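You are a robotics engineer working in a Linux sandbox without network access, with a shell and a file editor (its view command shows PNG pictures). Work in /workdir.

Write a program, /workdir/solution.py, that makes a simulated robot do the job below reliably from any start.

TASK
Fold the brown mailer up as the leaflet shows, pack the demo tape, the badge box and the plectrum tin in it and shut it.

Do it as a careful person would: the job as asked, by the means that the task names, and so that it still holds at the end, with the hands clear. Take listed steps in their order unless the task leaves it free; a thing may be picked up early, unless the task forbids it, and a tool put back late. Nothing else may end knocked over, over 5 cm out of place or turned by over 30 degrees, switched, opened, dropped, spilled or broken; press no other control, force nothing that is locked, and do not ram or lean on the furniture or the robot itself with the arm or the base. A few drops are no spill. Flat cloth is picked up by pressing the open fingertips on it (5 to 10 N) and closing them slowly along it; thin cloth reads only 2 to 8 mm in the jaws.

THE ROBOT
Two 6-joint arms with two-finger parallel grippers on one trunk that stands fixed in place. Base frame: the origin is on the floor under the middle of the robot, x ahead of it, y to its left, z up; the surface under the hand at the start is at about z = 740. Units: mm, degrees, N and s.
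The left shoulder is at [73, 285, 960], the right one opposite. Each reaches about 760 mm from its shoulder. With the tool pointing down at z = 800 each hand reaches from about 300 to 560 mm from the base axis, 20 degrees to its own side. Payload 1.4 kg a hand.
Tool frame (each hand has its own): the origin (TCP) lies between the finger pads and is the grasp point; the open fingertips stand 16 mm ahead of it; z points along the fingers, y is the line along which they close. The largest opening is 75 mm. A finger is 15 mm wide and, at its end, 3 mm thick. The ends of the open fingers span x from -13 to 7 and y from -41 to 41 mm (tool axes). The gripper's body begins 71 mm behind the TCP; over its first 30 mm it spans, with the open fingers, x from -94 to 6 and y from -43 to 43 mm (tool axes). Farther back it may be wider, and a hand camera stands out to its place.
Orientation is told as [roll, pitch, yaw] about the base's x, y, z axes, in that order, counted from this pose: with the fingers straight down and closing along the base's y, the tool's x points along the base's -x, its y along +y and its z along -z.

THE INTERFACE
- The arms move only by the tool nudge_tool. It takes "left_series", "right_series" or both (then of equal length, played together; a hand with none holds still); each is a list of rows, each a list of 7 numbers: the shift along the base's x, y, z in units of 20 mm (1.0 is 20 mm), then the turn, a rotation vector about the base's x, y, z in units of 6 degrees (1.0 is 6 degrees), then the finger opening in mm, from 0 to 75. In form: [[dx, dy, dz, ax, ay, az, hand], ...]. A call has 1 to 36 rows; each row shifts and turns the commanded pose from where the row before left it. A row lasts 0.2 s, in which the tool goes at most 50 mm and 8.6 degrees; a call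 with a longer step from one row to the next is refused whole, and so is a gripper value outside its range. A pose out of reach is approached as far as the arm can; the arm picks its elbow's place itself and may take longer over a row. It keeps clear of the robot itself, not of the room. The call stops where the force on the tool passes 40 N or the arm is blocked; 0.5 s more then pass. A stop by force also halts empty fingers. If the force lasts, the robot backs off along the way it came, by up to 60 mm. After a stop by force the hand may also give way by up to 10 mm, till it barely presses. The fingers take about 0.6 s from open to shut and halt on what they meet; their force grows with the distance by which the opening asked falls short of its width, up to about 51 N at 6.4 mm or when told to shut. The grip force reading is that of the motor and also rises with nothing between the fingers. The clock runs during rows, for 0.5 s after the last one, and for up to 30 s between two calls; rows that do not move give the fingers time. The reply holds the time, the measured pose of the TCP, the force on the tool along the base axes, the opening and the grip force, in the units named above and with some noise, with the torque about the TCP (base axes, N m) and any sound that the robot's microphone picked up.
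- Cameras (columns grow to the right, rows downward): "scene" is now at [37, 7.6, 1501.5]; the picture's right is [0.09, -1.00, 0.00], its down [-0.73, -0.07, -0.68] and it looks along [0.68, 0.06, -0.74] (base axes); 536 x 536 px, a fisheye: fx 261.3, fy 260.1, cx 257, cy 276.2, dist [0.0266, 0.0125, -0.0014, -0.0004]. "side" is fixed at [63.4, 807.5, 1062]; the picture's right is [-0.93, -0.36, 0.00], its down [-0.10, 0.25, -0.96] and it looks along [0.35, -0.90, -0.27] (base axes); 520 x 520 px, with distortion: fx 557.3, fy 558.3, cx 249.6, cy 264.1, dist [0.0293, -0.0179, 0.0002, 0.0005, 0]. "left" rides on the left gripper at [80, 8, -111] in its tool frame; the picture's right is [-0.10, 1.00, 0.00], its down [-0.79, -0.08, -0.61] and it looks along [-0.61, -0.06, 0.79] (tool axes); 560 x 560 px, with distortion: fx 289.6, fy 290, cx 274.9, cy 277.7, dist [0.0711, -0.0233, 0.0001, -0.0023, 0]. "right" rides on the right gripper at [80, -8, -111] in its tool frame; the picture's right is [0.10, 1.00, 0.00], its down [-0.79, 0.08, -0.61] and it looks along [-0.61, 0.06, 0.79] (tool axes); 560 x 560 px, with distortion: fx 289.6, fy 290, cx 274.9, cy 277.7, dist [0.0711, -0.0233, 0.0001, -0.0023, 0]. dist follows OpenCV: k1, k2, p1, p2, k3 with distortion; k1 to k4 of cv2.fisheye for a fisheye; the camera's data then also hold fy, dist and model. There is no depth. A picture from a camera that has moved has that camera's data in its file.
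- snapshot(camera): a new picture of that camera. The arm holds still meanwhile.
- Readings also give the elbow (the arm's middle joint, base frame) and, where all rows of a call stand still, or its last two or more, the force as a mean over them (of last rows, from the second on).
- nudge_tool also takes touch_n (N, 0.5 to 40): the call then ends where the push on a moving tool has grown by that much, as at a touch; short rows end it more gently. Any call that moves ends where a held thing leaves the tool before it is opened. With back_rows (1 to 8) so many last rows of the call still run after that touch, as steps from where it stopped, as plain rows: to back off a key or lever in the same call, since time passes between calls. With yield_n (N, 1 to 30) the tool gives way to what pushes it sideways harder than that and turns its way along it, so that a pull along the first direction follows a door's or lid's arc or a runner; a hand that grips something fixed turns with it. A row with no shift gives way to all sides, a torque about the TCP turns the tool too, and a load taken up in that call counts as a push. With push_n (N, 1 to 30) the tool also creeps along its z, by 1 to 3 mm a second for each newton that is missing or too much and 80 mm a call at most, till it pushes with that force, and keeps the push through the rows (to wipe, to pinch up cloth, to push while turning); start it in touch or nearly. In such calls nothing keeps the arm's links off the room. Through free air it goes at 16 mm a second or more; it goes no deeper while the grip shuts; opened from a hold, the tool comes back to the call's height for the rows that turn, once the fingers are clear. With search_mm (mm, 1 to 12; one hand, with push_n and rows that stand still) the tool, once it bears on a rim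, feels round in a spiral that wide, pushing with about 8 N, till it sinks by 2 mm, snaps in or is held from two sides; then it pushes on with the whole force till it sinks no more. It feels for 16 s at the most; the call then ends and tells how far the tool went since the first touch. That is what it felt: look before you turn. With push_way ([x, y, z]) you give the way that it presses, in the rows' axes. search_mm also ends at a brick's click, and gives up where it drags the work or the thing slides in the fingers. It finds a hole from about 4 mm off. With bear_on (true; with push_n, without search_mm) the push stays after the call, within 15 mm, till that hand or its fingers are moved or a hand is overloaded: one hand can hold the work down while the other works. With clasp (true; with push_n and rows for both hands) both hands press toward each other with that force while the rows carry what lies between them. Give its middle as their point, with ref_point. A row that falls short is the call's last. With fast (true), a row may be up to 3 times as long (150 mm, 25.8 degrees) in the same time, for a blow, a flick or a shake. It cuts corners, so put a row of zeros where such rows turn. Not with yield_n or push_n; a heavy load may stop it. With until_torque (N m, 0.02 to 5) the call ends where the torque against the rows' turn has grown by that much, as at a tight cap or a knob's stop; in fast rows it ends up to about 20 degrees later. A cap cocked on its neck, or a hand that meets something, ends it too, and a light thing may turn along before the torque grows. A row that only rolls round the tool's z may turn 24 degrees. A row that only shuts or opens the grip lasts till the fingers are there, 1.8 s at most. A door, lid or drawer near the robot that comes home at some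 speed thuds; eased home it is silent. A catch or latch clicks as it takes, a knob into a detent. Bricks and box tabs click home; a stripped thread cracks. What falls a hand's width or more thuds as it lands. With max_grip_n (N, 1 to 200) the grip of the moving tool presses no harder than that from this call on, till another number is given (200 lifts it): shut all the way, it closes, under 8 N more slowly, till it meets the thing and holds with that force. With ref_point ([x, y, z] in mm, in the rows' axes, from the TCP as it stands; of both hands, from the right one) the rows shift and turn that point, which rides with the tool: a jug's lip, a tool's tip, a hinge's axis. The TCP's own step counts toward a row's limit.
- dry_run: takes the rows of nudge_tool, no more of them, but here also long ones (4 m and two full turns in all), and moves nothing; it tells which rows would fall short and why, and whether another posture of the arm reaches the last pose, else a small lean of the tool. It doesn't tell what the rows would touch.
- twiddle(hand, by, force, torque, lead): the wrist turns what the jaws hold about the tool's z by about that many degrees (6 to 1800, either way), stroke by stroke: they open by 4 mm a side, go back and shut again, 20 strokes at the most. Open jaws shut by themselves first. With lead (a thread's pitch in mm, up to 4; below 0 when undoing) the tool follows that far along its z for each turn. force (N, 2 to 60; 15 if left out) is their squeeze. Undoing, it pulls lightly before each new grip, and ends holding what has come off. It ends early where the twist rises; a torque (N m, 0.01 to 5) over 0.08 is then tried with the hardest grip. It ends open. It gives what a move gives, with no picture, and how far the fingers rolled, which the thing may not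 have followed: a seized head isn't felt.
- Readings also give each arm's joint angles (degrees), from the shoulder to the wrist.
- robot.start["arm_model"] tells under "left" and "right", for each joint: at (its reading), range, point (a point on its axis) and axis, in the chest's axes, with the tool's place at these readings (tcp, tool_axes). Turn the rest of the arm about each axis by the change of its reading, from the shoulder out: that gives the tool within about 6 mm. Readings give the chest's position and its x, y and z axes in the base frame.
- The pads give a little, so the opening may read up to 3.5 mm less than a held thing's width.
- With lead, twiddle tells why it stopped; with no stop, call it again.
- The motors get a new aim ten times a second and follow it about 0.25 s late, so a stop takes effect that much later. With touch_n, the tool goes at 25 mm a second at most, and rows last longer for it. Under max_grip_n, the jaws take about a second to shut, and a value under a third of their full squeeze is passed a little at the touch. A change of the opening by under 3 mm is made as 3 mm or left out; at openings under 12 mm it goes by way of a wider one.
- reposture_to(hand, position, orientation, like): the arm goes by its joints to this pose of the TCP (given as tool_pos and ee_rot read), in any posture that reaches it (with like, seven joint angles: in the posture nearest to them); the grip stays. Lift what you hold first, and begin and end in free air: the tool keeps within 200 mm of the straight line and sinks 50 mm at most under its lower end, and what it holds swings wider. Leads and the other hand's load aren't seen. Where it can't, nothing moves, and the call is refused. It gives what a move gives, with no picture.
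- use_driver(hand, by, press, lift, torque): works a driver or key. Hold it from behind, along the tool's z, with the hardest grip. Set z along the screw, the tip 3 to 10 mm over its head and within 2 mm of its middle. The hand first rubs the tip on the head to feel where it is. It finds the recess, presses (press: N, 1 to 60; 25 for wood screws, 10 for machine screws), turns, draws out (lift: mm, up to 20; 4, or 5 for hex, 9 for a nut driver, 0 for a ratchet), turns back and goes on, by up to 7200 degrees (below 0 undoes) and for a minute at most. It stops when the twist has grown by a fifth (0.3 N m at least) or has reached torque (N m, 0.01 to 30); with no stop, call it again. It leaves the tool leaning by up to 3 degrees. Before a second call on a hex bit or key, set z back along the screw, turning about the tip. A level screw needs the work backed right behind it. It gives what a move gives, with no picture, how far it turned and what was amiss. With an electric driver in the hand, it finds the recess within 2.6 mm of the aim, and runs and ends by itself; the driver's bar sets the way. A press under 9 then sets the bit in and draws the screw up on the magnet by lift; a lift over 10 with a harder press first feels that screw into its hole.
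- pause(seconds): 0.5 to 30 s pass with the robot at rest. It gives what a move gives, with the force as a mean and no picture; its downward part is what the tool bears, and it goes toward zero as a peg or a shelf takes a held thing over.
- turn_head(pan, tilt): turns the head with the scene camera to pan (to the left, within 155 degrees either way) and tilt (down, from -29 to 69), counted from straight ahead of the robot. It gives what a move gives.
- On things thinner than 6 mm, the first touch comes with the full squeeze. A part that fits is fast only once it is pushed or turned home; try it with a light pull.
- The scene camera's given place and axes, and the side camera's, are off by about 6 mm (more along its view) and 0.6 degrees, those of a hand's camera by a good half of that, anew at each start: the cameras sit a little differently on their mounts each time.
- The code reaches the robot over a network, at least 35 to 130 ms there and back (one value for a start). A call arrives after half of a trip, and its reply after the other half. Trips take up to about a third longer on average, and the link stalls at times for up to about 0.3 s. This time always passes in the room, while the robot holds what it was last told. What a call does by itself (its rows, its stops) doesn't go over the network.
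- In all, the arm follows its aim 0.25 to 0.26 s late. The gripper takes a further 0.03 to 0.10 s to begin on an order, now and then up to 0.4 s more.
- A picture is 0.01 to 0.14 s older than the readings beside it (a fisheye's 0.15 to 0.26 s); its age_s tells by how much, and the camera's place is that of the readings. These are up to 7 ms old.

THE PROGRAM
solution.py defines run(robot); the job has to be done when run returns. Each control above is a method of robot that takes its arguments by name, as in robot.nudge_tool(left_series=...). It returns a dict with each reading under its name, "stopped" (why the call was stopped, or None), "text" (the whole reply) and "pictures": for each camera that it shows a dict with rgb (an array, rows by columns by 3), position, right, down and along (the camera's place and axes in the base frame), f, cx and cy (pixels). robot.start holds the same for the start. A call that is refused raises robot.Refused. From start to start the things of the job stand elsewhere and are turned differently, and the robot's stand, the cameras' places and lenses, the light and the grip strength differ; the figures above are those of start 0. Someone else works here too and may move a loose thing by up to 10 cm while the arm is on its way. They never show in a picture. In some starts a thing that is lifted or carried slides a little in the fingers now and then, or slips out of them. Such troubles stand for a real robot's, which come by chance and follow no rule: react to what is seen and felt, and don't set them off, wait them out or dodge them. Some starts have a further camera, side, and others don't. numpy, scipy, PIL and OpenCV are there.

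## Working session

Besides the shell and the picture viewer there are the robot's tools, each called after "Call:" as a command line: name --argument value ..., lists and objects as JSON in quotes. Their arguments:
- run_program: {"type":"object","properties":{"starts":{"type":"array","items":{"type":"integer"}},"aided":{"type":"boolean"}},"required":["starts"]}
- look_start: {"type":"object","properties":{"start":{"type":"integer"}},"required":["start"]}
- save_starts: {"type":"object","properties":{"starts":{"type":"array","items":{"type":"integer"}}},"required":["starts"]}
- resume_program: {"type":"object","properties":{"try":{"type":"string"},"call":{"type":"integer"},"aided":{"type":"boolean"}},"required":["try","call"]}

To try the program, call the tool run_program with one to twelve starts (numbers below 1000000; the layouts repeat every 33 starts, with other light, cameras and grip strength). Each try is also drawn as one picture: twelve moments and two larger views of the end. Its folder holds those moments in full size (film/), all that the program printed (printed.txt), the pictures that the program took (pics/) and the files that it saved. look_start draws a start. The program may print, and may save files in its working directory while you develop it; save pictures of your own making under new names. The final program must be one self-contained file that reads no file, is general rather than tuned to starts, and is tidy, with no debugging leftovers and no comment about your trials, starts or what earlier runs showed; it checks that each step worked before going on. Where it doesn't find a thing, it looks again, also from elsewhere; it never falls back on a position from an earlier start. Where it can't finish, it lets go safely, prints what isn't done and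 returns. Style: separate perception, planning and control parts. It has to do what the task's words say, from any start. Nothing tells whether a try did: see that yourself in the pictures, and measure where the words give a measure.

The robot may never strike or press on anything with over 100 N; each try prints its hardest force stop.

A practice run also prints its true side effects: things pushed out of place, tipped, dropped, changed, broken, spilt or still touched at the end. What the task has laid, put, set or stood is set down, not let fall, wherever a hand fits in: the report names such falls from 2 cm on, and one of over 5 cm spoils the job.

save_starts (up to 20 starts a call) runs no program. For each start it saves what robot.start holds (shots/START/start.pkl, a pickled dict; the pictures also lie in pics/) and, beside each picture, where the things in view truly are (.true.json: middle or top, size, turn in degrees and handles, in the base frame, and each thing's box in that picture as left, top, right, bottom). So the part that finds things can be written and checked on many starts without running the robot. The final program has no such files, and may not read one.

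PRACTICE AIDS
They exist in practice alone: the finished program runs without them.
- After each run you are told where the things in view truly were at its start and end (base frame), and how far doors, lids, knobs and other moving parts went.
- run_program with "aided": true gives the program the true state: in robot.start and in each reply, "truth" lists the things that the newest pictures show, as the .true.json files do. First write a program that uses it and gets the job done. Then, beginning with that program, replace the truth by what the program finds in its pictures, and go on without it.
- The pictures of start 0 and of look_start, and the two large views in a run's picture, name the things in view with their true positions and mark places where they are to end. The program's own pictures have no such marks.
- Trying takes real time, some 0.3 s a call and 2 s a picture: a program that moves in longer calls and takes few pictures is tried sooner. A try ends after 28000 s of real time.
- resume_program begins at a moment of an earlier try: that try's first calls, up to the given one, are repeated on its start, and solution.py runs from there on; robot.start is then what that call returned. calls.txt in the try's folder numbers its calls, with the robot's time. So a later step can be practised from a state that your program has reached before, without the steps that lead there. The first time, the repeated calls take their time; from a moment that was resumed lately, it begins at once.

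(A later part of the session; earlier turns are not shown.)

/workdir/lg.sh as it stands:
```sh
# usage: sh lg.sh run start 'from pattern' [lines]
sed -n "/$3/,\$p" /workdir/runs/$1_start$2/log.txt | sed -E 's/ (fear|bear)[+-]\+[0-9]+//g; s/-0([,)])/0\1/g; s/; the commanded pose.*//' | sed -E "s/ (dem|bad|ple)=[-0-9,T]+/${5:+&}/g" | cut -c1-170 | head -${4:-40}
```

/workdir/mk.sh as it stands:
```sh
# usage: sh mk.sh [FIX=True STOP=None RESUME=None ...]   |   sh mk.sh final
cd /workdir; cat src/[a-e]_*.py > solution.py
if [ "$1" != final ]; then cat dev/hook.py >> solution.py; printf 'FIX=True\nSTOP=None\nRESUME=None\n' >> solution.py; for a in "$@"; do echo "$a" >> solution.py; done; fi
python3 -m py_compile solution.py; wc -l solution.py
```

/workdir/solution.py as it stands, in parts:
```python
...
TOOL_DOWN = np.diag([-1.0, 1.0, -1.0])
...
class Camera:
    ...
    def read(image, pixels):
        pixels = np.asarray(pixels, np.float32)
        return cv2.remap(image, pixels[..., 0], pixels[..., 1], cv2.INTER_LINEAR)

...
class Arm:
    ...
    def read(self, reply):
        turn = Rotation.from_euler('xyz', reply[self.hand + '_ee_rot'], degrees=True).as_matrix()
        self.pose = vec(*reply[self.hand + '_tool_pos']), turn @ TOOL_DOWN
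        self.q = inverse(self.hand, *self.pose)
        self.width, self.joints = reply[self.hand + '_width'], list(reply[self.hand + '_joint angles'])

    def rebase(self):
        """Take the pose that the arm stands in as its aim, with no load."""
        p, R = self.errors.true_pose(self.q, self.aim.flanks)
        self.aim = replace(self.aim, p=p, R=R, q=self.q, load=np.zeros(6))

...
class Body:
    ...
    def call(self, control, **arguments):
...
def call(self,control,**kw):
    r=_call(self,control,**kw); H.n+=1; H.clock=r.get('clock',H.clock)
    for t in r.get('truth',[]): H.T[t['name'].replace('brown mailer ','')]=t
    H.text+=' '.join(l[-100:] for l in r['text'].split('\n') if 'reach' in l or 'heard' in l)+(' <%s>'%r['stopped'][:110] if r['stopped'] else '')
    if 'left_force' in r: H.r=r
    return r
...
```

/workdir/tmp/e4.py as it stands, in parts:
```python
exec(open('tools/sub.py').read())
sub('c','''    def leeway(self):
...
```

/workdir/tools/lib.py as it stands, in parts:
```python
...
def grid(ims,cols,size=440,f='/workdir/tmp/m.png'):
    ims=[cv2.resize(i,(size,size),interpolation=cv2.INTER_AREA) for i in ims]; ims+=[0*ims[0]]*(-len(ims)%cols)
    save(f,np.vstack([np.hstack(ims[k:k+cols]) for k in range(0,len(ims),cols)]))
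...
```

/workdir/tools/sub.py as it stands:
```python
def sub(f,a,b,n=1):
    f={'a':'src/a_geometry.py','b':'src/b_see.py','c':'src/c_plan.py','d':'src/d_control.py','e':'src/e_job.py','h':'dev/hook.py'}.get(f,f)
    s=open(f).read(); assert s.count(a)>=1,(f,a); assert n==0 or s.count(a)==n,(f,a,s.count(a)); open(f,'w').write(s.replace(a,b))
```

Call:
run_program --starts '[26,9]' --aided true

```text
start 26: the program ran to its end; ended at 183 s after 118 calls; force stops 0; side effects: none; picture: runs/098_start26/film.png
truly, at the start (base frame, mm): brown mailer middle [325.0, -2.0, 741.0], turned -42.0 degrees; demo tape middle [333.0, 431.0, 775.0], turned -89.0 degrees; brown mailer inside top [328.0, 1.0, 743.0], turned -42.0 degrees; badge box middle [252.0, -240.0, 749.0], turned 19.0 degrees; plectrum tin middle [536.0, -248.0, 748.0], turned -59.0 degrees; brown mailer left back ear middle [301.0, 141.0, 741.0], turned to 0.0 degrees (shut 90.0, open 0.0); brown mailer left outer wall middle [230.0, 83.0, 741.0], turned to -0.0 degrees (shut 90.0, open 0.0); brown mailer left lid wing middle [367.0, 206.0, 741.0], turned to 0.0 degrees (shut 90.0, open 0.0); brown mailer back wall middle [387.0, 68.0, 741.0], turned to -0.0 degrees (shut 90.0, open 0.0); brown mailer left wall top middle [200.0, 109.0, 741.0], turned to 0.0 degrees (shut 90.0, open 0.0); brown mailer right front ear middle [349.0, -145.0, 741.0], turned to -0.0 degrees (shut 90.0, open 0.0); brown mailer lid middle [447.0, 136.0, 741.0], turned to -0.0 degrees (shut 90.0, open 0.0); brown mailer left inner wall middle [170.0, 135.0, 741.0], turned to 0.0 degrees (shut 90.0, open 0.0); brown mailer front wall middle [264.0, -71.0, 741.0], turned to 0.0 degrees (shut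 90.0, open 0.0); brown mailer left front ear middle [180.0, 4.0, 741.0], turned to -0.0 degrees (shut 90.0, open 0.0); brown mailer right outer wall middle [420.0, -86.0, 741.0], turned to -0.0 degrees (shut 90.0, open 0.0)
truly, at the end (base frame, mm): brown mailer middle [325.0, -2.0, 741.0], turned -42.0 degrees; demo tape middle [345.0, 471.0, 775.0], turned -45.0 degrees; brown mailer inside top [328.0, 1.0, 743.0], turned -42.0 degrees; badge box middle [351.0, -465.0, 749.0], turned 0.0 degrees; plectrum tin middle [527.0, -466.0, 748.0], turned 0.0 degrees; brown mailer left lid wing middle [367.0, 206.0, 741.0], turned to 0.0 degrees (shut 90.0, open 0.0)
truly, parts that move: brown mailer left back ear turns from 90 (shut) to 0 (open) degrees: 0 at the start, 0 to 0 on the way, 0 at the end; brown mailer left outer wall turns from 90 (shut) to 0 (open) degrees: -0 at the start, -0 to -0 on the way, -0 at the end; brown mailer left lid wing turns from 90 (shut) to 0 (open) degrees: 0 at the start, 0 to 0 on the way, 0 at the end; brown mailer back wall turns from 90 (shut) to 0 (open) degrees: -0 at the start, -0 to -0 on the way, -0 at the end; brown mailer left wall top turns from 90 (shut) to 0 (open) degrees: 0 at the start, 0 to 0 on the way, 0 at the end; brown mailer right front ear turns from 90 (shut) to 0 (open) degrees: -0 at the start, -0 to -0 on the way, -0 at the end; brown mailer lid turns from 90 (shut) to 0 (open) degrees: -0 at the start, -0 to -0 on the way, -0 at the end; brown mailer left inner wall turns from 90 (shut) to 0 (open) degrees: 0 at the start, 0 to 0 on the way, 0 at the end

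start 9: the program ran to its end; ended at 280 s after 162 calls; force stops 0; side effects: none; picture: runs/098_start9/film.png
truly, at the start (base frame, mm): brown mailer middle [491.0, 159.0, 741.0], turned 178.0 degrees; demo tape middle [420.0, 445.0, 775.0], turned -78.0 degrees; brown mailer inside top [491.0, 155.0, 743.0], turned 178.0 degrees; badge box middle [504.0, -325.0, 749.0], turned 2.0 degrees; plectrum tin middle [303.0, -123.0, 748.0], turned -79.0 degrees; brown mailer right outer wall middle [363.0, 163.0, 741.0], turned to -0.0 degrees (shut 90.0, open 0.0); brown mailer right wall top middle [324.0, 165.0, 741.0], turned to 0.0 degrees (shut 90.0, open 0.0); brown mailer right inner wall middle [284.0, 166.0, 741.0], turned to 0.0 degrees (shut 90.0, open 0.0); brown mailer right front ear middle [381.0, 254.0, 741.0], turned to -0.0 degrees (shut 90.0, open 0.0); brown mailer right back ear middle [375.0, 71.0, 741.0], turned to 0.0 degrees (shut 90.0, open 0.0); brown mailer right lid wing middle [378.0, -21.0, 741.0], turned to 0.0 degrees (shut 90.0, open 0.0); brown mailer front wall middle [494.0, 252.0, 741.0], turned to 0.0 degrees (shut 90.0, open 0.0); brown mailer tuck flap middle [482.0, -113.0, 741.0], turned to -0.0 degrees (shut 90.0, open 0.0); brown mailer back wall middle [488.0, 66.0, 741.0], turned to -0.0 degrees (shut 90.0, open 0.0); brown mailer lid middle [485.0, -25.0, 741.0], turned to -0.0 degrees (shut 90.0, open 0.0); brown mailer left front ear middle [607.0, 247.0, 741.0], turned to -0.0 degrees (shut 90.0, open 0.0)
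truly, at the end (base frame, mm): brown mailer middle [491.0, 159.0, 741.0], turned 178.0 degrees; demo tape middle [387.0, 469.0, 775.0], turned -45.0 degrees; brown mailer inside top [491.0, 155.0, 743.0], turned 178.0 degrees; badge box middle [497.0, -467.0, 749.0], turned 0.0 degrees; plectrum tin middle [352.0, -467.0, 748.0], turned -180.0 degrees; brown mailer right front ear middle [381.0, 254.0, 741.0], turned to -0.0 degrees (shut 90.0, open 0.0); brown mailer front wall middle [494.0, 252.0, 741.0], turned to 0.0 degrees (shut 90.0, open 0.0); brown mailer right wall top middle [324.0, 165.0, 741.0], turned to 0.0 degrees (shut 90.0, open 0.0); brown mailer right inner wall middle [284.0, 166.0, 741.0], turned to 0.0 degrees (shut 90.0, open 0.0); brown mailer right outer wall middle [363.0, 163.0, 741.0], turned to -0.0 degrees (shut 90.0, open 0.0)
truly, parts that move: brown mailer right outer wall turns from 90 (shut) to 0 (open) degrees: -0 at the start, -0 to -0 on the way, -0 at the end; brown mailer right wall top turns from 90 (shut) to 0 (open) degrees: 0 at the start, 0 to 0 on the way, 0 at the end; brown mailer right inner wall turns from 90 (shut) to 0 (open) degrees: 0 at the start, 0 to 0 on the way, 0 at the end; brown mailer right front ear turns from 90 (shut) to 0 (open) degrees: -0 at the start, -0 to -0 on the way, -0 at the end; brown mailer right back ear turns from 90 (shut) to 0 (open) degrees: 0 at the start, 0 to 0 on the way, 0 at the end; brown mailer right lid wing turns from 90 (shut) to 0 (open) degrees: 0 at the start, 0 to 0 on the way, 0 at the end; brown mailer front wall turns from 90 (shut) to 0 (open) degrees: 0 at the start, 0 to 0 on the way, 0 at the end; brown mailer tuck flap turns from 90 (shut) to 0 (open) degrees: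 -0 at the start, -0 to -0 on the way, -0 at the end
```

```bash
cd /workdir && sh lg.sh 098 26 'make room' 70 1; echo; sh lg.sh 098 9 'make room' 80 1
```

```text
== 59 make room for it sim 82 real 124 edge 194
61 ITEM badge box scene (-1,-2,-2) 
63 ITEM plectrum tin scene (2,-3,-2) 
65 ITEM demo tape scene (-1,-1,2) 
66 seen_after l(-356,308,112) F(0,-1,0) e(0,-2,-1) r(-1,0,0) w75.0  
67 ITEM demo tape left (0,4,0) 
68 seen_after l(-335,311,81) F(1,-1,1) e(-1,-3,-2) r(0,0,0) w75.0  
69 ITEM demo tape left (0,3,0) 
70 take l(-286,328,46) F(0,0,0) e(0,-1,-1) r(0,0,0) w75.0  
71 width l(-287,328,47) F(0,-1,0) e(-1,-1,-1) r(0,0,0) w31.4  
72 grip l(-287,328,47) F(0,-1,1) e(0,-1,-1) r(0,0,0) w16.8 dem=331,431,775,-89,T1 
73 carry l(-287,329,61) F(-1,1,-2) e(0,0,-3) r(0,0,0) w16.8 dem=332,432,789,-89,T1 
74 carry l(-305,368,61) F(0,1,-1) e(-2,-2,-2) r(0,1,0) w16.8 dem=346,472,790,-46,T1 
75 carry l(-304,367,46) F(0,-1,1) e(-1,-3,-1) r(0,0,0) w16.8 dem=345,471,775,-45 
76 leave l(-304,368,126) F(0,0,0) e(-1,-2,-2) r(0,0,0) w75.0  
78 ITEM demo tape scene (-1,-1,-3) 
79 seen_after r(301,-35,85) F(-2,-3,-1) e(-3,0,0) r(0,0,0) w75.0  
80 ITEM plectrum tin right (-1,1,0) 
81 seen_after r(307,-40,48) F(0,-1,1) e(-1,-1,0) r(0,0,0) w75.0  
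82 ITEM plectrum tin right (-2,1,0) 
83 take r(318,-42,3) F(1,0,0) e(-1,-1,-1) r(0,0,0) w75.0  
84 width r(317,-42,3) F(-1,0,0) e(-2,0,-1) r(0,0,0) w56.0  
85 grip r(318,-42,3) F(-1,0,0) e(-1,0,-1) r(0,0,0) w41.2 ple=534,-249,749,-59 
86 carry r(317,-43,32) F(0,0,-1) e(-2,-1,-3) r(0,0,0) w41.2 ple=533,-250,778,-59 
87 carry r(459,-209,34) F(-4,-1,-1) e(-1,-1,-2) r(0,0,0) w41.2 ple=528,-467,780,0 
88 carry r(458,-209,3) F(-1,0,3) e(-2,-1,-1) r(0,0,0) w41.2 ple=527,-466,749,0 
89 leave r(459,-208,79) F(0,-1,-1) e(-2,0,-4) r(0,0,0) w75.0 ple=527,-466,748,0 
91 ITEM plectrum tin scene (4,-6,2) 
92 seen_after r(105,-230,89) F(-1,0,0) e(-1,-2,0) r(-1,0,0) w75.0  
93 ITEM badge box right (0,1,1) 
94 seen_after r(102,-226,51) F(0,-1,1) e(-2,-1,1) r(0,0,0) w75.0 bad=237,-258,749,15 
95 ITEM badge box right (9,10,2) bad=218,-279,749,10
96 close_in r(105,-225,89) F(-1,0,-1) e(1,1,0) r(0,0,0) w75.0 bad=208,-291,749,9 
97 seen_after r(120,-247,86) F(-1,-1,0) e(1,-1,-1) r(0,0,0) w75.0  
98 ITEM badge box right (0,1,0) 
99 close_in r(120,-246,85) F(1,0,0) e(1,0,-2) r(0,0,0) w75.0  
100 seen_after r(119,-276,86) F(0,2,0) e(0,0,0) r(0,0,0) w75.0  
101 ITEM badge box right (0,1,0) 
102 seen_after r(111,-286,49) F(0,0,0) e(-2,-2,-1) r(0,0,0) w75.0  
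103 ITEM badge box right (0,1,0) 
104 take r(103,-296,5) F(0,0,1) e(-3,-3,1) r(0,0,0) w75.0  
105 width r(103,-296,5) F(0,-1,0) e(-3,-3,0) r(0,1,0) w64.1  
106 grip r(104,-295,5) F(0,0,1) e(-2,-2,0) r(0,0,0) w48.7 bad=208,-292,749,9 
107 carry r(107,-291,36) F(0,0,0) e(1,2,-1) r(0,0,0) w48.7 bad=214,-291,781,9,T1 
108 carry r(326,-328,34) F(-3,-1,0) e(0,0,-3) r(0,0,0) w48.7 bad=352,-466,777,0,T1 
109 carry r(325,-328,6) F(-1,1,3) e(-2,0,1) r(0,0,0) w48.7 bad=351,-465,749,0 
110 leave r(325,-328,84) F(0,0,-1) e(-1,1,-1) r(0,0,0) w74.8  
112 ITEM badge box scene (2,-6,0) 
116 SURVEY 606/617=0.98 0.1s d (-1,1,1)  
== 116 fold the front wall sim 179 real 254
END @=325,-2,-42 dem=345,471,775,-45 bad=351,-465,749,0 ple=527,-466,748,0 sim 183 real 258

== 59 make room for it sim 84 real 121 edge 218
61 ITEM demo tape scene (2,3,2) 
62 seen_after l(151,-307,111) F(0,0,1) e(1,0,-2) r(0,0,0) w74.9  
63 ITEM demo tape left (-1,1,0) 
64 seen_after l(132,-294,81) F(1,-1,1) e(1,1,-2) r(0,-1,0) w74.9  
65 ITEM demo tape left (0,1,0) 
66 take l(83,-285,47) F(1,0,1) e(1,0,-1) r(0,0,0) w74.9  
67 width l(83,-285,47) F(0,0,0) e(2,0,0) r(0,0,0) w31.2  
68 grip l(83,-286,47) F(0,0,0) e(2,-1,0) r(0,0,0) w16.8 dem=419,445,775,-78 
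69 carry l(81,-286,62) F(-1,-1,-2) e(0,-1,-2) r(0,0,0) w16.8 dem=421,446,790,-78 
70 carry l(252,-235,62) F(-1,-1,-1) e(0,-2,-2) r(0,0,0) w16.8 dem=248,401,789,-90,T1 
71 carry l(253,-232,47) F(0,0,3) e(1,1,0) r(0,0,0) w16.8 dem=247,399,775,-90 
72 leave l(250,-234,127) F(1,1,0) e(-2,0,-1) r(0,0,0) w74.9  
74 ITEM demo tape scene (5,5,6) 
TEST near
75 seen_after l(274,-230,122) F(1,0,0) e(0,-2,1) r(0,0,0) w74.9  
76 ITEM demo tape left (-2,0,0) 
77 seen_after l(224,-235,125) F(1,1,0) e(1,-2,-2) r(0,-1,0) w74.9  
78 ITEM demo tape left (0,-2,-3) 
79 take l(255,-229,46) F(-1,0,1) e(2,0,-1) r(0,-1,0) w74.9  
80 width l(255,-229,46) F(1,0,0) e(2,0,-1) r(0,-1,0) w31.4  
81 grip l(254,-229,46) F(1,0,0) e(2,0,-1) r(0,0,0) w16.8 dem=245,399,775,-92 
82 carry l(253,-229,62) F(0,0,-2) e(1,1,-1) r(0,0,0) w16.8 dem=246,399,792,-92 
83 carry l(23,-240,60) F(2,1,0) e(1,1,-3) r(0,-1,0) w16.8 dem=476,403,790,-90 
84 carry l(25,-242,45) F(1,1,3) e(3,0,-2) r(0,-1,0) w16.8 dem=475,403,775,-90 
85 leave l(23,-241,126) F(1,0,-1) e(1,1,-1) r(0,-1,0) w74.9  
87 ITEM demo tape scene (3,3,3) 
TEST cant
88 seen_after l(100,-240,116) F(0,0,1) e(2,0,-3) r(0,0,0) w74.9  
89 ITEM demo tape left (-1,1,0) 
90 seen_after l(85,-241,84) F(1,0,0) e(2,1,-2) r(0,0,0) w74.9  
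91 ITEM demo tape left (-1,0,0) 
92 take l(37,-242,44) F(-1,0,0) e(2,1,-2) r(0,0,0) w74.9  
93 width l(37,-242,44) F(1,1,1) e(3,1,-1) r(0,0,0) w31.4 dem=462,403,776,-90,T20 
94 grip l(37,-243,45) F(2,0,-1) e(2,1,-1) r(0,0,0) w16.8 dem=464,403,776,-89,T11 
95 carry l(39,-242,58) F(0,0,-1) e(4,1,-3) r(0,0,0) w16.8 dem=463,402,790,-89,T10 
96 carry l(86,-282,61) F(1,1,-1) e(3,-2,-2) r(0,0,0) w16.8 dem=414,444,792,-70,T1 
97 carry l(87,-280,44) F(0,0,1) e(4,-1,-3) r(0,0,0) w16.8 dem=413,443,776,-70,T1 
98 leave l(84,-281,128) F(0,0,-1) e(0,-2,1) r(0,0,0) w74.9 dem=413,443,775,-70 
100 ITEM demo tape scene (2,2,0) 
TEST cant -
101 seen_after l(142,-263,117) F(-1,1,0) e(2,-2,-3) r(0,0,0) w74.9  
102 ITEM demo tape left (-1,0,0) 
103 seen_after l(127,-268,83) F(0,0,0) e(2,-1,-3) r(0,0,0) w74.9  
104 ITEM demo tape left (0,0,0) 
105 take l(79,-284,46) F(0,-1,0) e(-1,0,0) r(0,0,0) w74.9  
106 width l(80,-285,46) F(1,1,0) e(0,0,0) r(0,0,0) w30.7 dem=417,444,776,-70,T5 
107 grip l(80,-285,46) F(0,-1,0) e(0,0,0) r(0,0,0) w16.8 dem=420,445,776,-70,T11 
108 carry l(80,-284,59) F(0,-1,-2) e(0,1,-3) r(0,0,0) w16.8 dem=420,445,789,-70,T11 
109 carry l(105,-257,61) F(-1,-1,-1) e(2,2,-2) r(0,0,0) w16.8 dem=395,419,791,-70 
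110 carry l(105,-258,45) F(0,0,2) e(2,0,-2) r(0,0,0) w16.8 dem=395,419,775,-70,T1 
111 leave l(102,-260,128) F(0,1,-2) e(-1,-1,1) r(0,0,0) w74.9 dem=395,419,775,-70 
113 ITEM badge box scene (-3,-2,0) 
115 ITEM plectrum tin scene (-2,-1,-1) 
117 ITEM demo tape scene (2,3,2) 
118 seen_after l(177,-272,111) F(0,-1,0) e(0,-1,-2) r(0,0,0) w74.9  
119 ITEM demo tape left (-1,1,0) 
120 seen_after l(157,-261,80) F(0,0,0) e(2,-1,-3) r(0,0,0) w74.9  
121 ITEM demo tape left (0,1,0) 
122 take l(105,-257,47) F(0,0,0) e(0,0,0) r(0,0,0) w74.9  
123 width l(106,-258,48) F(1,1,0) e(0,0,0) r(0,0,0) w31.4  
124 grip l(106,-258,48) F(0,0,0) e(0,0,0) r(0,0,0) w16.8  
125 carry l(105,-258,62) F(0,0,-2) e(0,0,-2) r(0,0,0) w16.8 dem=395,419,790,-70 
126 carry l(115,-308,62) F(-1,-1,-1) e(2,0,-2) r(0,0,0) w16.8 dem=388,469,790,-45,T1 
127 carry l(115,-308,47) F(0,0,2) e(1,1,-1) r(0,0,0) w16.8 dem=388,469,775,-45,T1 
128 leave l(114,-309,126) F(0,0,-1) e(0,0,-2) r(0,0,0) w74.9 dem=387,469,775,-45 
130 ITEM demo tape scene (3,3,0) 
131 seen_after r(-26,486,89) F(2,0,0) e(1,0,0) r(0,0,0) w74.9  
132 ITEM badge box right (-2,-1,0) 
133 seen_after r(-28,485,51) F(0,0,0) e(0,1,0) r(0,0,0) w74.9  
134 ITEM badge box right (-1,-1,0) 
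135 take r(-28,485,4) F(0,1,0) e(1,1,-1) r(0,0,0) w74.9  
136 width r(-28,485,4) F(0,-1,0) e(1,1,0) r(0,0,0) w64.1  
137 grip r(-28,485,4) F(1,-1,0) e(1,1,0) r(0,0,0) w48.7  
138 carry r(-27,485,33) F(0,0,-1) e(2,1,-4) r(0,-1,0) w48.7 bad=503,-325,778,2 
139 carry r(-26,628,36) F(3,-2,1) e(1,1,-1) r(0,0,0) w48.7 bad=497,-468,781,0 
140 carry r(-26,627,3) F(1,0,1) e(1,-1,-1) r(0,0,0) w48.7 bad=497,-467,749,0 
141 leave r(-25,627,83) F(1,-1,-2) e(2,-1,-2) r(0,0,0) w74.6  
142 pose_both l(173,-237,363) F(0,-1,1) e(1,-1,4) r(0,1,0) w74.9 r(145,565,358) F(0,0,0) e(1,1,-1) r(0,0,0) w74.6  
143 ITEM badge box scene (-4,-3,0) 
```

```bash
cd /workdir && cat src/d_control.py; sh lg.sh 097 26 'make room' 60 1 | tail -32 | cut -c1-120
```

```text
# ======================================================================================
# Control: from ways to rows of commands, and from replies to poses and pictures
# ======================================================================================


class Trouble(Exception):
    """Something did not go as planned."""


@dataclass
class Aim:
    """What an arm is asked for in one row. p and R are the true pose of the TCP, q the readings that give it."""
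    p: np.ndarray
    R: np.ndarray
    q: np.ndarray
    flanks: np.ndarray
    opening: float
    load: np.ndarray
    command: tuple


def finger_point(pad, opening):
    return TIP + (0, pad * opening / 2, 0)


class Arm:
    """One arm. Its joints are soft and sticky, so its commands lead the aim by what friction and load take up."""
    FRICTION = vec(0.23, 0.74, 0.5, 0.36, 0.46, 0.36)
    STIFFNESS = vec(85, 85, 85, 11, 11, 11)

    def __init__(self, hand, start):
        self.hand, self.in_step = hand, True
        self.read(start)
        camera, (p, R) = Camera(start['pictures'][hand]), self.pose
        self.mount, self.axes = (camera.pos - p) @ R, R.T @ camera.R
        self.aim = Aim(p, R, self.q, np.zeros(6), self.width, np.zeros(6), self.pose)
        self.rebase()

    @property
    def errors(self):
        return ARM_ERRORS[self.hand]

    def read(self, reply):
        turn = Rotation.from_euler('xyz', reply[self.hand + '_ee_rot'], degrees=True).as_matrix()
        self.pose = vec(*reply[self.hand + '_tool_pos']), turn @ TOOL_DOWN
        self.q = inverse(self.hand, *self.pose)
        self.width, self.joints = reply[self.hand + '_width'], list(reply[self.hand + '_joint angles'])

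    def rebase(self):
        """Take the pose that the arm stands in as its aim, with no load."""
        p, R = self.errors.true_pose(self.q, self.aim.flanks)
        self.aim = replace(self.aim, p=p, R=R, q=self.q, load=np.zeros(6))

    def fell_short(self):
        """The robot's command has stayed behind ours by about as much as the arm has."""
        (p, R), (aimed_p, aimed_R), command = self.pose, forward(self.hand, self.aim.q), self.aim.command
        self.aim = replace(self.aim, command=(command[0] + p - aimed_p, R @ aimed_R.T @ command[1]))
        self.in_step = False

    def finger(self, pad=0):
        """Where the fingertips, or one of them, truly are."""
        p, R = self.errors.true_pose(self.q, self.aim.flanks)
        return p + R @ finger_point(pad, self.width)

    def here(self):
        return Way(self.aim.p + self.aim.R @ TIP, self.aim.R, self.aim.opening)

    def balls(self):
        balls = arm_balls(self.hand, self.q, self.width)
        balls[:, :3] += self.errors.true_pose(self.q, self.aim.flanks)[0] - self.pose[0]
        return balls

    def shot(self, camera):
        R = camera.R @ self.axes.T
        q = inverse(self.hand, camera.pos - R @ self.mount, R)
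        return Shot(self.hand, camera, q, self.aim.flanks, self.mount, self.axes)

    def plan(self, ways):
        """The aims of the rows that lead through these ways."""
        aims, lead = [self.aim], np.zeros(6)
        for way in ways:
            first = aims[-1]
            last_opening = first.opening if way.opening is None else way.opening
            lever = ZERO if way.at is None else way.at - way.p
            last_load = np.r_[way.force, way.torque + np.cross(lever, way.force) / 1000]
            start, turn = first.p + first.R @ finger_point(way.pad, first.opening), rotvec_of(way.R @ first.R.T)
            count = way.rows or 1 + int(max(np.linalg.norm(way.p - start) / way.step, np.linalg.norm(turn) / 7.5))
            for share in np.arange(1, count + 1) / count:
                opening = first.opening + share * (last_opening - first.opening) if way.pad else last_opening
                point, R = finger_point(way.pad, opening), rotation(share * turn) @ first.R
                p, load = start + share * (way.p - start) - R @ point, first.load + share * (last_load - first.load)
                motion = (self.errors.readings_for(p, R, aims[-1].flanks) - aims[-1].q) / 0.15
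                flanks, lead = np.clip(aims[-1].flanks + motion, -1, 1), np.clip(lead + motion, -1, 1)
                q = self.errors.readings_for(p, R, flanks)
                give = np.degrees(joint_torques(self.hand, q, load[:3], load[3:], point) / self.STIFFNESS)
                command = np.clip(q + self.FRICTION * lead + give, JOINT_RANGE[:, 0] + 1.5, JOINT_RANGE[:, 1] - 1.5)
                reached = self.errors.true_pose(np.clip(q, *JOINT_RANGE.T), flanks)[0]
                if np.linalg.norm(reached - p) > 15:
                    raise Trouble(f'the {self.hand} hand does not reach {np.round(p)}')
                aims.append(Aim(p, R, q, flanks, opening, load, forward(self.hand, command)))
        return aims[1:]

    def in_short_steps(self, aims):
        """These aims with more put between, so that no row is longer than the robot takes."""
        steps, (p, R) = [], self.aim.command
        for aim in aims:
            shift, turn = aim.command[0] - p, rotvec_of(aim.command[1] @ R.T)
            count = 1 + int(max(np.linalg.norm(shift) / 49.5, np.linalg.norm(turn) / 8.55))
            steps += [replace(aim, command=(p + shift * k / count, rotation(turn * k / count) @ R))
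                      for k in range(1, count + 1)]
            p, R = aim.command
        return steps

    def rows(self, aims):
        commands = [self.aim.command] + [aim.command for aim in aims]
        return [np.r_[(p - before) / 20, rotvec_of(R @ turned.T) / 6, np.clip(aim.opening, 0, 75)].tolist()
                for (before, turned), (p, R), aim in zip(commands, commands[1:], aims)]


class Body:
    """The robot: both arms, the head's camera and the microphone."""
    MOST_ROWS = 36

    def __init__(self, robot):
        self.robot = robot
        self.arms = {hand: Arm(hand, robot.start) for hand in SIDE}
        self.head_pose, self.table_edge, self.tints, self.clicks = None, 0, {}, 0

    def call(self, control, **arguments):
        try:
            reply = getattr(self.robot, control)(**arguments)
        except self.robot.Refused as refusal:
            raise Trouble(f'{control} was refused: {refusal}') from None
        self.clicks += reply['text'].count('click')
        if 'left_tool_pos' in reply:
            for arm in self.arms.values():
                arm.read(reply)
        return reply

    def move(self, ways, settle=1, carrying=False, **options):
        """Play the ways of one hand or both, and stand for some rows at the end.

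        Card that shifts in the jaws halts a call as if it had left them; unless a thing is carried, the move goes on.
        """
        todo = {hand: self.arms[hand].plan(series) for hand, series in ways.items()}
        for _ in range(20):
            todo = {hand: self.arms[hand].in_short_steps(aims) for hand, aims in todo.items()}
            length, settle = max(map(len, todo.values())) + settle, 0
            todo = {hand: aims + aims[-1:] * (length - len(aims)) for hand, aims in todo.items()}
            series = {hand + '_series': self.arms[hand].rows(aims[:self.MOST_ROWS]) for hand, aims in todo.items()}
            resting = {hand: arm.pose for hand, arm in self.arms.items() if hand not in todo}
            reply = self.call('nudge_tool', **series, **options)
            stopped, short = reply['stopped'], re.search(r'out of reach.*?short by ([\d.]+)', reply['text'])
            row = re.search(r'row (\d+)', stopped or (short[0] if short else ''))
            played = min(int(row[1]) if row else self.MOST_ROWS, length)
            for hand, aims in todo.items():
                self.arms[hand].aim = aims[played - 1]
            todo = {hand: aims[played:] for hand, aims in todo.items()}
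            if stopped:
                todo = {hand: todo.get(hand) or [arm.aim] for hand, arm in self.arms.items()}
                for hand, arm in self.arms.items():
                    arm.aim, arm.in_step = replace(arm.aim, command=resting.get(hand, arm.pose)), False
                if carrying or 'held thing' not in stopped:
                    break
                continue
            for hand in todo if short else ():
                self.arms[hand].fell_short()
            if short and float(short[1]) > 20:
                break
            if played == length:
                return
        for arm in self.arms.values():
            arm.rebase()
        raise Trouble(stopped or 'a pose is out of reach')

    def get_in_step(self):
        """Rows are steps, and a stop leaves the robot's command some mm off ours. In free air it can be set anew."""
        for hand, arm in self.arms.items():
            p, R = arm.aim.command
            if not arm.in_step:
                with suppress(Trouble):
                    angles = Rotation.from_matrix(R @ TOOL_DOWN.T).as_euler('xyz', degrees=True).tolist()
                    reply = self.call('reposture_to', hand=hand, position=p.tolist(), orientation=angles, like=arm.joints)
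                    arm.in_step = not reply['stopped']

    def wait(self, seconds):
        self.call('pause', seconds=seconds)

    def camera(self, name):
        """A new picture, at the pose that the robot gives for its camera."""
        return Camera(self.call('snapshot', camera=name)['pictures'][name], self.tints.get(name))

    def view(self, name):
        """A new picture, at its camera's true pose and with the arms and the floor masked."""
        camera = self.camera(name)
        if name in self.arms:
            camera = camera.posed(*self.arms[name].errors.camera_pose(self.arms[name].shot(camera)))
        elif self.head_pose:
            camera = camera.posed(*self.head_pose)
        for arm in self.arms.values():
            camera.hide(arm.balls())
        camera.hide_floor(self.table_edge)
        return camera
92 seen_after r(106,-229,91) F(0,-1,1) e(0,-1,1) r(0,0,0) w75.0  
93 ITEM badge box right (0,0,1) 
94 seen_after r(104,-227,51) F(0,0,1) e(-2,-2,1) r(-1,0,0) w75.0 bad=192,-202,749,27 
95 ITEM badge box right none bad=173,-189,749,27
96 seen_after r(106,-225,89) F(-1,0,-1) e(1,0,0) r(0,0,0) w75.0 bad=169,-187,749,27 
97 ITEM badge box right none 
Starting over: the badge box is not where it was.
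99 ITEM badge box scene none 
100 locate r(366,-305,219) F(-2,0,-1) e(-1,1,0) r(0,0,0) w75.0 l(-274,301,360) F(-1,0,0) e(-1,0,1) r(0,0,0) w75.0  
101 ITEM badge box right none 
102 locate r(367,-306,218) F(2,0,1) e(-1,0,-1) r(0,0,0) w75.0 l(-274,301,360) F(1,-1,0) e(-1,0,1) r(0,0,0) w75.0  
103 ITEM badge box right none 
104 locate r(368,-307,218) F(1,0,1) e(0,-1,0) r(0,0,0) w75.0 l(-274,301,360) F(-1,-1,-1) e(0,0,1) r(0,0,0) w75.0  
105 ITEM badge box right none 
106 locate r(197,-57,219) F(-1,-3,-2) e(1,-1,0) r(0,0,0) w75.0 l(-274,301,360) F(-1,0,0) e(0,0,1) r(0,0,0) w75.0  
107 ITEM badge box right none 
108 locate r(197,-58,218) F(2,2,1) e(0,-2,-1) r(0,0,0) w75.0 l(-274,301,360) F(0,-1,0) e(0,0,1) r(0,0,0) w75.0  
109 ITEM badge box right none 
110 locate r(198,-58,218) F(1,1,0) e(2,-2,0) r(0,0,0) w75.0 l(-274,301,360) F(-1,0,0) e(0,0,1) r(0,0,0) w75.0  
111 ITEM badge box right none 
112 locate l(-276,407,218) F(0,-1,0) e(-1,0,-1) r(0,0,0) w75.0 r(264,-295,359) F(0,0,-1) e(2,-1,1) r(0,0,0) w75.0  
113 ITEM badge box left none 
114 locate l(-276,408,218) F(1,3,0) e(-1,0,-1) r(0,0,0) w75.0 r(263,-294,359) F(-1,0,0) e(2,-1,1) r(0,0,0) w75.0  
115 ITEM badge box left none 
116 locate l(-274,407,218) F(1,2,0) e(2,0,-1) r(0,0,0) w75.0 r(264,-294,359) F(0,0,0) e(2,-1,1) r(0,0,0) w75.0  
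117 ITEM badge box left none 
118 locate l(-45,212,218) F(-2,-1,0) e(0,0,-1) r(0,0,0) w75.0 r(264,-294,359) F(1,0,0) e(2,-1,1) r(0,0,0) w75.0  
119 ITEM badge box left none 
120 locate l(-44,212,218) F(1,1,1) e(1,0,0) r(0,0,0) w75.0 r(264,-294,359) F(1,0,0) e(2,-1,1) r(0,0,0) w75.0  
121 ITEM badge box left none 
122 locate l(-44,210,218) F(3,1,1) e(1,-2,-1) r(0,0,0) w75.0 r(264,-294,359) F(0,0,-1) e(2,-1,1) r(0,0,0) w75.0  
123 ITEM badge box left none 
```

```bash
cd /workdir && cat > tmp/e.py <<'EOF'
exec(open('tools/sub.py').read())
sub('d','''            p, R = arm.aim.command
            if not arm.in_step:
                with suppress(Trouble):
                    angles = Rotation.from_matrix(R @ TOOL_DOWN.T).as_euler('xyz', degrees=True).tolist()
                    reply = self.call('reposture_to', hand=hand, position=p.tolist(), orientation=angles, like=arm.joints)
                    arm.in_step = not reply['stopped']
''','''            if arm.in_step:
                continue
            p, R = arm.aim.command
            angles = Rotation.from_matrix(R @ TOOL_DOWN.T).as_euler('xyz', degrees=True).tolist()
            with suppress(Trouble):
                reply = self.call('reposture_to', hand=hand, position=p.tolist(), orientation=angles, like=arm.joints)
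                arm.in_step = not reply['stopped']
''')
EOF
python3 tmp/e.py; cat > dev/mid.py <<'EOF'

_thaw=thaw
def thaw(robot):
    job,i=_thaw(robot)
    for a in job.arms.values():
        a.read(robot.start); a.aim=replace(a.aim,command=a.pose,opening=75); a.in_step=False; a.rebase()
    return job,i
EOF
sh mk.sh FIX=False "STOP='fold the front wall'" "RESUME='097_start26'" && cat dev/mid.py >> solution.py; sed -n 97,100p runs/097_start26/calls.txt | cut -c1-120
```

```text
2465 solution.py
97 145.9 s snapshot
98 148.7 s nudge_tool
99 148.8 s snapshot
100 151.1 s nudge_tool
```

Call:
resume_program --try "097_start26" --call 98 --aided true

```text
start 26: the program ran to its end; ended at 217 s after 38 calls; force stops 0; side effects: none; picture: runs/099_start26/film.png
truly, at the start (base frame, mm): brown mailer middle [325.0, -2.0, 741.0], turned -42.0 degrees; demo tape middle [333.0, 431.0, 775.0], turned -89.0 degrees; brown mailer inside top [328.0, 1.0, 743.0], turned -42.0 degrees; badge box middle [252.0, -240.0, 749.0], turned 19.0 degrees; plectrum tin middle [536.0, -248.0, 748.0], turned -59.0 degrees; brown mailer left back ear middle [301.0, 141.0, 741.0], turned to 0.0 degrees (shut 90.0, open 0.0); brown mailer left outer wall middle [230.0, 83.0, 741.0], turned to -0.0 degrees (shut 90.0, open 0.0); brown mailer left lid wing middle [367.0, 206.0, 741.0], turned to 0.0 degrees (shut 90.0, open 0.0); brown mailer back wall middle [387.0, 68.0, 741.0], turned to -0.0 degrees (shut 90.0, open 0.0); brown mailer left wall top middle [200.0, 109.0, 741.0], turned to 0.0 degrees (shut 90.0, open 0.0); brown mailer right front ear middle [349.0, -145.0, 741.0], turned to -0.0 degrees (shut 90.0, open 0.0); brown mailer lid middle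 [447.0, 136.0, 741.0], turned to -0.0 degrees (shut 90.0, open 0.0); brown mailer left inner wall middle [170.0, 135.0, 741.0], turned to 0.0 degrees (shut 90.0, open 0.0); brown mailer front wall middle [264.0, -71.0, 741.0], turned to 0.0 degrees (shut 90.0, open 0.0); brown mailer left front ear middle [180.0, 4.0, 741.0], turned to -0.0 degrees (shut 90.0, open 0.0); brown mailer right outer wall middle [420.0, -86.0, 741.0], turned to -0.0 degrees (shut 90.0, open 0.0)
truly, at the end (base frame, mm): brown mailer middle [325.0, -2.0, 741.0], turned -42.0 degrees; demo tape middle [345.0, 471.0, 775.0], turned -46.0 degrees; brown mailer inside top [328.0, 1.0, 743.0], turned -42.0 degrees; badge box middle [169.0, -187.0, 749.0], turned 27.0 degrees; plectrum tin middle [526.0, -468.0, 748.0], turned 0.0 degrees; brown mailer left lid wing middle [367.0, 206.0, 741.0], turned to 0.0 degrees (shut 90.0, open 0.0)
truly, parts that move: brown mailer left back ear turns from 90 (shut) to 0 (open) degrees: 0 at the start, 0 to 0 on the way, 0 at the end; brown mailer left outer wall turns from 90 (shut) to 0 (open) degrees: -0 at the start, -0 to -0 on the way, -0 at the end; brown mailer left lid wing turns from 90 (shut) to 0 (open) degrees: 0 at the start, 0 to 0 on the way, 0 at the end; brown mailer back wall turns from 90 (shut) to 0 (open) degrees: -0 at the start, -0 to -0 on the way, -0 at the end; brown mailer left wall top turns from 90 (shut) to 0 (open) degrees: 0 at the start, 0 to 0 on the way, 0 at the end; brown mailer right front ear turns from 90 (shut) to 0 (open) degrees: -0 at the start, -0 to -0 on the way, -0 at the end; brown mailer lid turns from 90 (shut) to 0 (open) degrees: -0 at the start, -0 to -0 on the way, -0 at the end; brown mailer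 left inner wall turns from 90 (shut) to 0 (open) degrees: 0 at the start, 0 to 0 on the way, 0 at the end
```

```bash
cd /workdir && sh lg.sh 099 26 'resumed' 22 1 | cut -c1-140; ls runs/099_start26/pics | head -20; cat tools/items.py; grep -n "def colour_blobs" -A32 src/b_see.py;  grep -n "def hide_floor" -B14 -A22 src/b_see.py
```

```text
resumed /workdir/runs/097_start26/steps.pkl make room for it
== 59 make room for it sim 0 real 161 edge 194
60 pose_both @=325,-2,-42 dem=345,471,775,-46 bad=169,-187,749,27 ple=526,-468,748,0 
63 ITEM badge box scene none 
64 locate l(-273,302,357) F(0,1,0) e(0,1,-2) r(0,0,0) w75.0 r(49,-174,114) F(-1,-2,0) e(-3,-1,0) r(0,0,0) w75.0  
65 ITEM badge box right none 
66 locate l(-273,302,357) F(0,0,0) e(0,1,-2) r(0,0,0) w75.0 r(208,-344,111) F(-1,0,0) e(2,0,-2) r(0,0,0) w75.0  
67 ITEM badge box right none 
68 locate l(-273,302,357) F(1,0,0) e(0,0,-2) r(0,0,0) w75.0 r(367,-306,218) F(-2,0,-1) e(0,0,-1) r(0,0,0) w75.0  
69 ITEM badge box right none 
70 locate l(-273,302,357) F(1,1,1) e(0,0,-2) r(0,0,0) w75.0 r(366,-306,219) F(2,1,1) e(-1,0,0) r(0,0,0) w75.0  
71 ITEM badge box right none 
72 locate l(-273,302,357) F(0,0,0) e(0,0,-2) r(0,0,0) w75.0 r(368,-306,219) F(3,2,1) e(0,0,0) r(0,0,0) w75.0  
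73 ITEM badge box right none 
74 locate l(-274,302,357) F(0,0,0) e(0,0,-2) r(0,0,0) w75.0 r(195,-55,219) F(-2,-2,-2) e(-1,1,0) r(0,0,0) w75.0  
75 ITEM badge box right none 
76 locate l(-274,302,357) F(0,0,1) e(0,0,-2) r(0,0,0) w75.0 r(196,-57,218) F(1,2,-1) e(0,0,0) r(0,0,0) w75.0  
77 ITEM badge box right none 
78 locate l(-274,302,357) F(0,0,0) e(0,1,-2) r(0,0,0) w75.0 r(196,-57,218) F(2,0,2) e(0,0,-1) r(0,0,0) w75.0  
79 ITEM badge box right none 
80 locate l(-176,80,112) F(-1,-1,0) e(0,0,-1) r(0,0,0) w75.0 r(262,-294,358) F(0,1,-1) e(0,-1,-1) r(0,0,0) w75.0  
81 ITEM badge box left none 
124_scene.json
124_scene.png
126_right.json
126_right.png
128_right.json
128_right.png
131_right.json
131_right.png
133_right.json
133_right.png
135_right.json
135_right.png
138_right.json
138_right.png
140_right.json
140_right.png
142_right.json
142_right.png
145_left.json
145_left.png
exec(open('/workdir/tools/lib.py').read())
def cam_of(run,meta):
    snaps=[int(l.split()[0]) for l in open(f'/workdir/runs/{run}/calls.txt') if 'snapshot' in l]
    fs=sorted((f for f in glob.glob(f'/workdir/runs/{run}/pics/*.png') if '/000_' not in f),key=lambda f:int(f.split('/')[-1].split('_')[0]))
    f=fs[::-1][snaps[::-1].index(meta['n'])]; assert meta['name'] in f
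    c=Camera(loadpic(f),meta['tint']).posed(meta['pos'],meta['R']); c.hide(meta['balls']); return c
if __name__=='__main__':
    run=sys.argv[1]; ims=[]
    for L in pickle.load(open(f'/workdir/runs/{run}/looks.pkl','rb')):
        if L['kind']=='item' and L['cams'][0]['n'] in map(int,sys.argv[2:]):
            c=cam_of(run,L['cams'][0]); im=np.clip(c.rgb*(200/np.percentile(c.bright,95)),0,255).astype(np.uint8)
            for b in colour_blobs(c,L['name']): cv2.polylines(im,[np.int32(b)],True,(255,0,255),1)
            print(find_item(c,L['name'],L['near']),L['truth'] and L['truth']['centre']); ims.append(im)
    grid(ims,min(len(ims),3),500)
383:def colour_blobs(camera, name):
384-    """Outlines of the patches that have a thing's colour. The tape's green label may be faint behind its case."""
385-    if name != TAPE:
386-        return blobs({BADGE: camera.warmth / -0.16, TIN: camera.greenness / -0.07}[name] * (camera.bright > 12))
387-    label = cv2.GaussianBlur(camera.greenness, (0, 0), 0.9) * (camera.bright > 12)
388-    dim = camera.bright < 0.8 * np.percentile(camera.bright, 80)
389-    return itertools.chain(blobs(label / 0.028), blobs(label * dim / 0.014))
390-
391-
392-def find_item(camera, name, near=None, floor=TABLE):
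393-    """A thing as it stands in a picture, or None. With near, only within 150 mm of that place."""
394-    angles = np.linspace(0, 2 * np.pi, 36, endpoint=False)
395-    ways = np.array([np.cos(angles), np.sin(angles)])
396-    best, least = None, 0.7
397-    for blob in colour_blobs(camera, name):
398-        middle = camera.on_level(blob.mean(0), floor + SIZES[name][2] / 2)
399-        ahead = (middle - camera.pos) @ camera.R[:, 2] > 0
400-        if not (ahead and camera.shows(blob).all() and 100 < middle[0] < 760 and abs(middle[1]) < 680):
401-            continue
402-        if near is not None and np.linalg.norm((middle - near)[:2]) > 150:
403-            continue
404-        extent = (blob @ ways).max(0)
405-        scale = np.linalg.norm(middle - camera.pos) / camera.focal[0]
406-        part = coloured_part(name, scale)
407-        for yaw in range(0, 360 if name == TAPE else 180, 30):
408-            def guess(x):
409-                return Item(name, vec(middle[0] + x[0], middle[1] + x[1], floor), yaw + x[2])
410-
411-            def misfit(x):
412-                return ((camera.project(guess(x).at(part)) @ ways).max(0) - extent) * scale + x[3]
413-
414-            x = np.zeros(4)
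415-            for robustness in (8, 1.5):
72-        ray = self.ray(pixel)
73-        return self.pos + ray * (height - self.pos[2]) / ray[2]
74-
75-    def hide(self, balls):
76-        """Mark the parts of the picture that these balls cover."""
77-        for *centre, radius in balls:
78-            sight = centre - self.pos
79-            distance = np.linalg.norm(sight)
80-            if distance > radius + 25 and sight @ self.R[:, 2] > 0.55 * distance:
81-                side = unit(np.cross(sight, (0.3, 0.5, 0.8)))
82-                angles = np.linspace(0, 2 * np.pi, 12)
83-                ring = np.outer(np.cos(angles), side) + np.outer(np.sin(angles), np.cross(side, sight / distance))
84-                cv2.fillConvexPoly(self.clear, self.project(centre + 1.15 * radius * ring).astype(np.int32), 0)
85-
86:    def hide_floor(self, edge):
87-        """Mark the parts of the picture that look past the table's near edge, which lies at this x."""
88-        square = 50 * np.array([(0, 0, 0), (-1, 0, 0), (-1, 1, 0), (0, 1, 0)])
89-        for x, y in itertools.product(range(0, 300, 50), range(-700, 700, 50)):
90-            corners = square + (edge - x, y, TABLE)
91-            if ((corners - self.pos) @ self.R[:, 2] > 0).all():
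92-                cv2.fillConvexPoly(self.clear, np.round(self.project(corners)).astype(np.int32), 0)
93-
94-    @staticmethod
95-    def read(image, pixels):
96-        pixels = np.asarray(pixels, np.float32)
97-        return cv2.remap(image, pixels[..., 0], pixels[..., 1], cv2.INTER_LINEAR)
98-
99-    def card_evidence(self):
100-        """Per pixel: 1 where it has the colour of card, -1 where it is pale, 0 where it is dark or gaudy."""
101-        evidence = np.clip((self.warmth - 0.1) / 0.04, -1, 1)
102-        evidence[(evidence < 0) & ~self.lit] = 0
103-        evidence[(abs(self.greenness) > 0.06) | (self.warmth < -0.15)] = 0
104-        return evidence * self.clear
105-
106-
107-def near_edge(camera):
108-    """The x from which on the pale table is seen. Nearer than that there is the floor or the robot's stand."""
```

```bash
cd /workdir && python3 - <<'EOF'
exec(open('/workdir/tools/lib.py').read())
ims=[np.array(Image.open(f'/workdir/runs/099_start26/pics/{n}.png').convert('RGB')) for n in ('124_scene','126_right')]
grid(ims,2,560)
EOF
```

```text
Traceback (most recent call last):
  File "<stdin>", line 2, in <module>
NameError: name 'Image' is not defined
```

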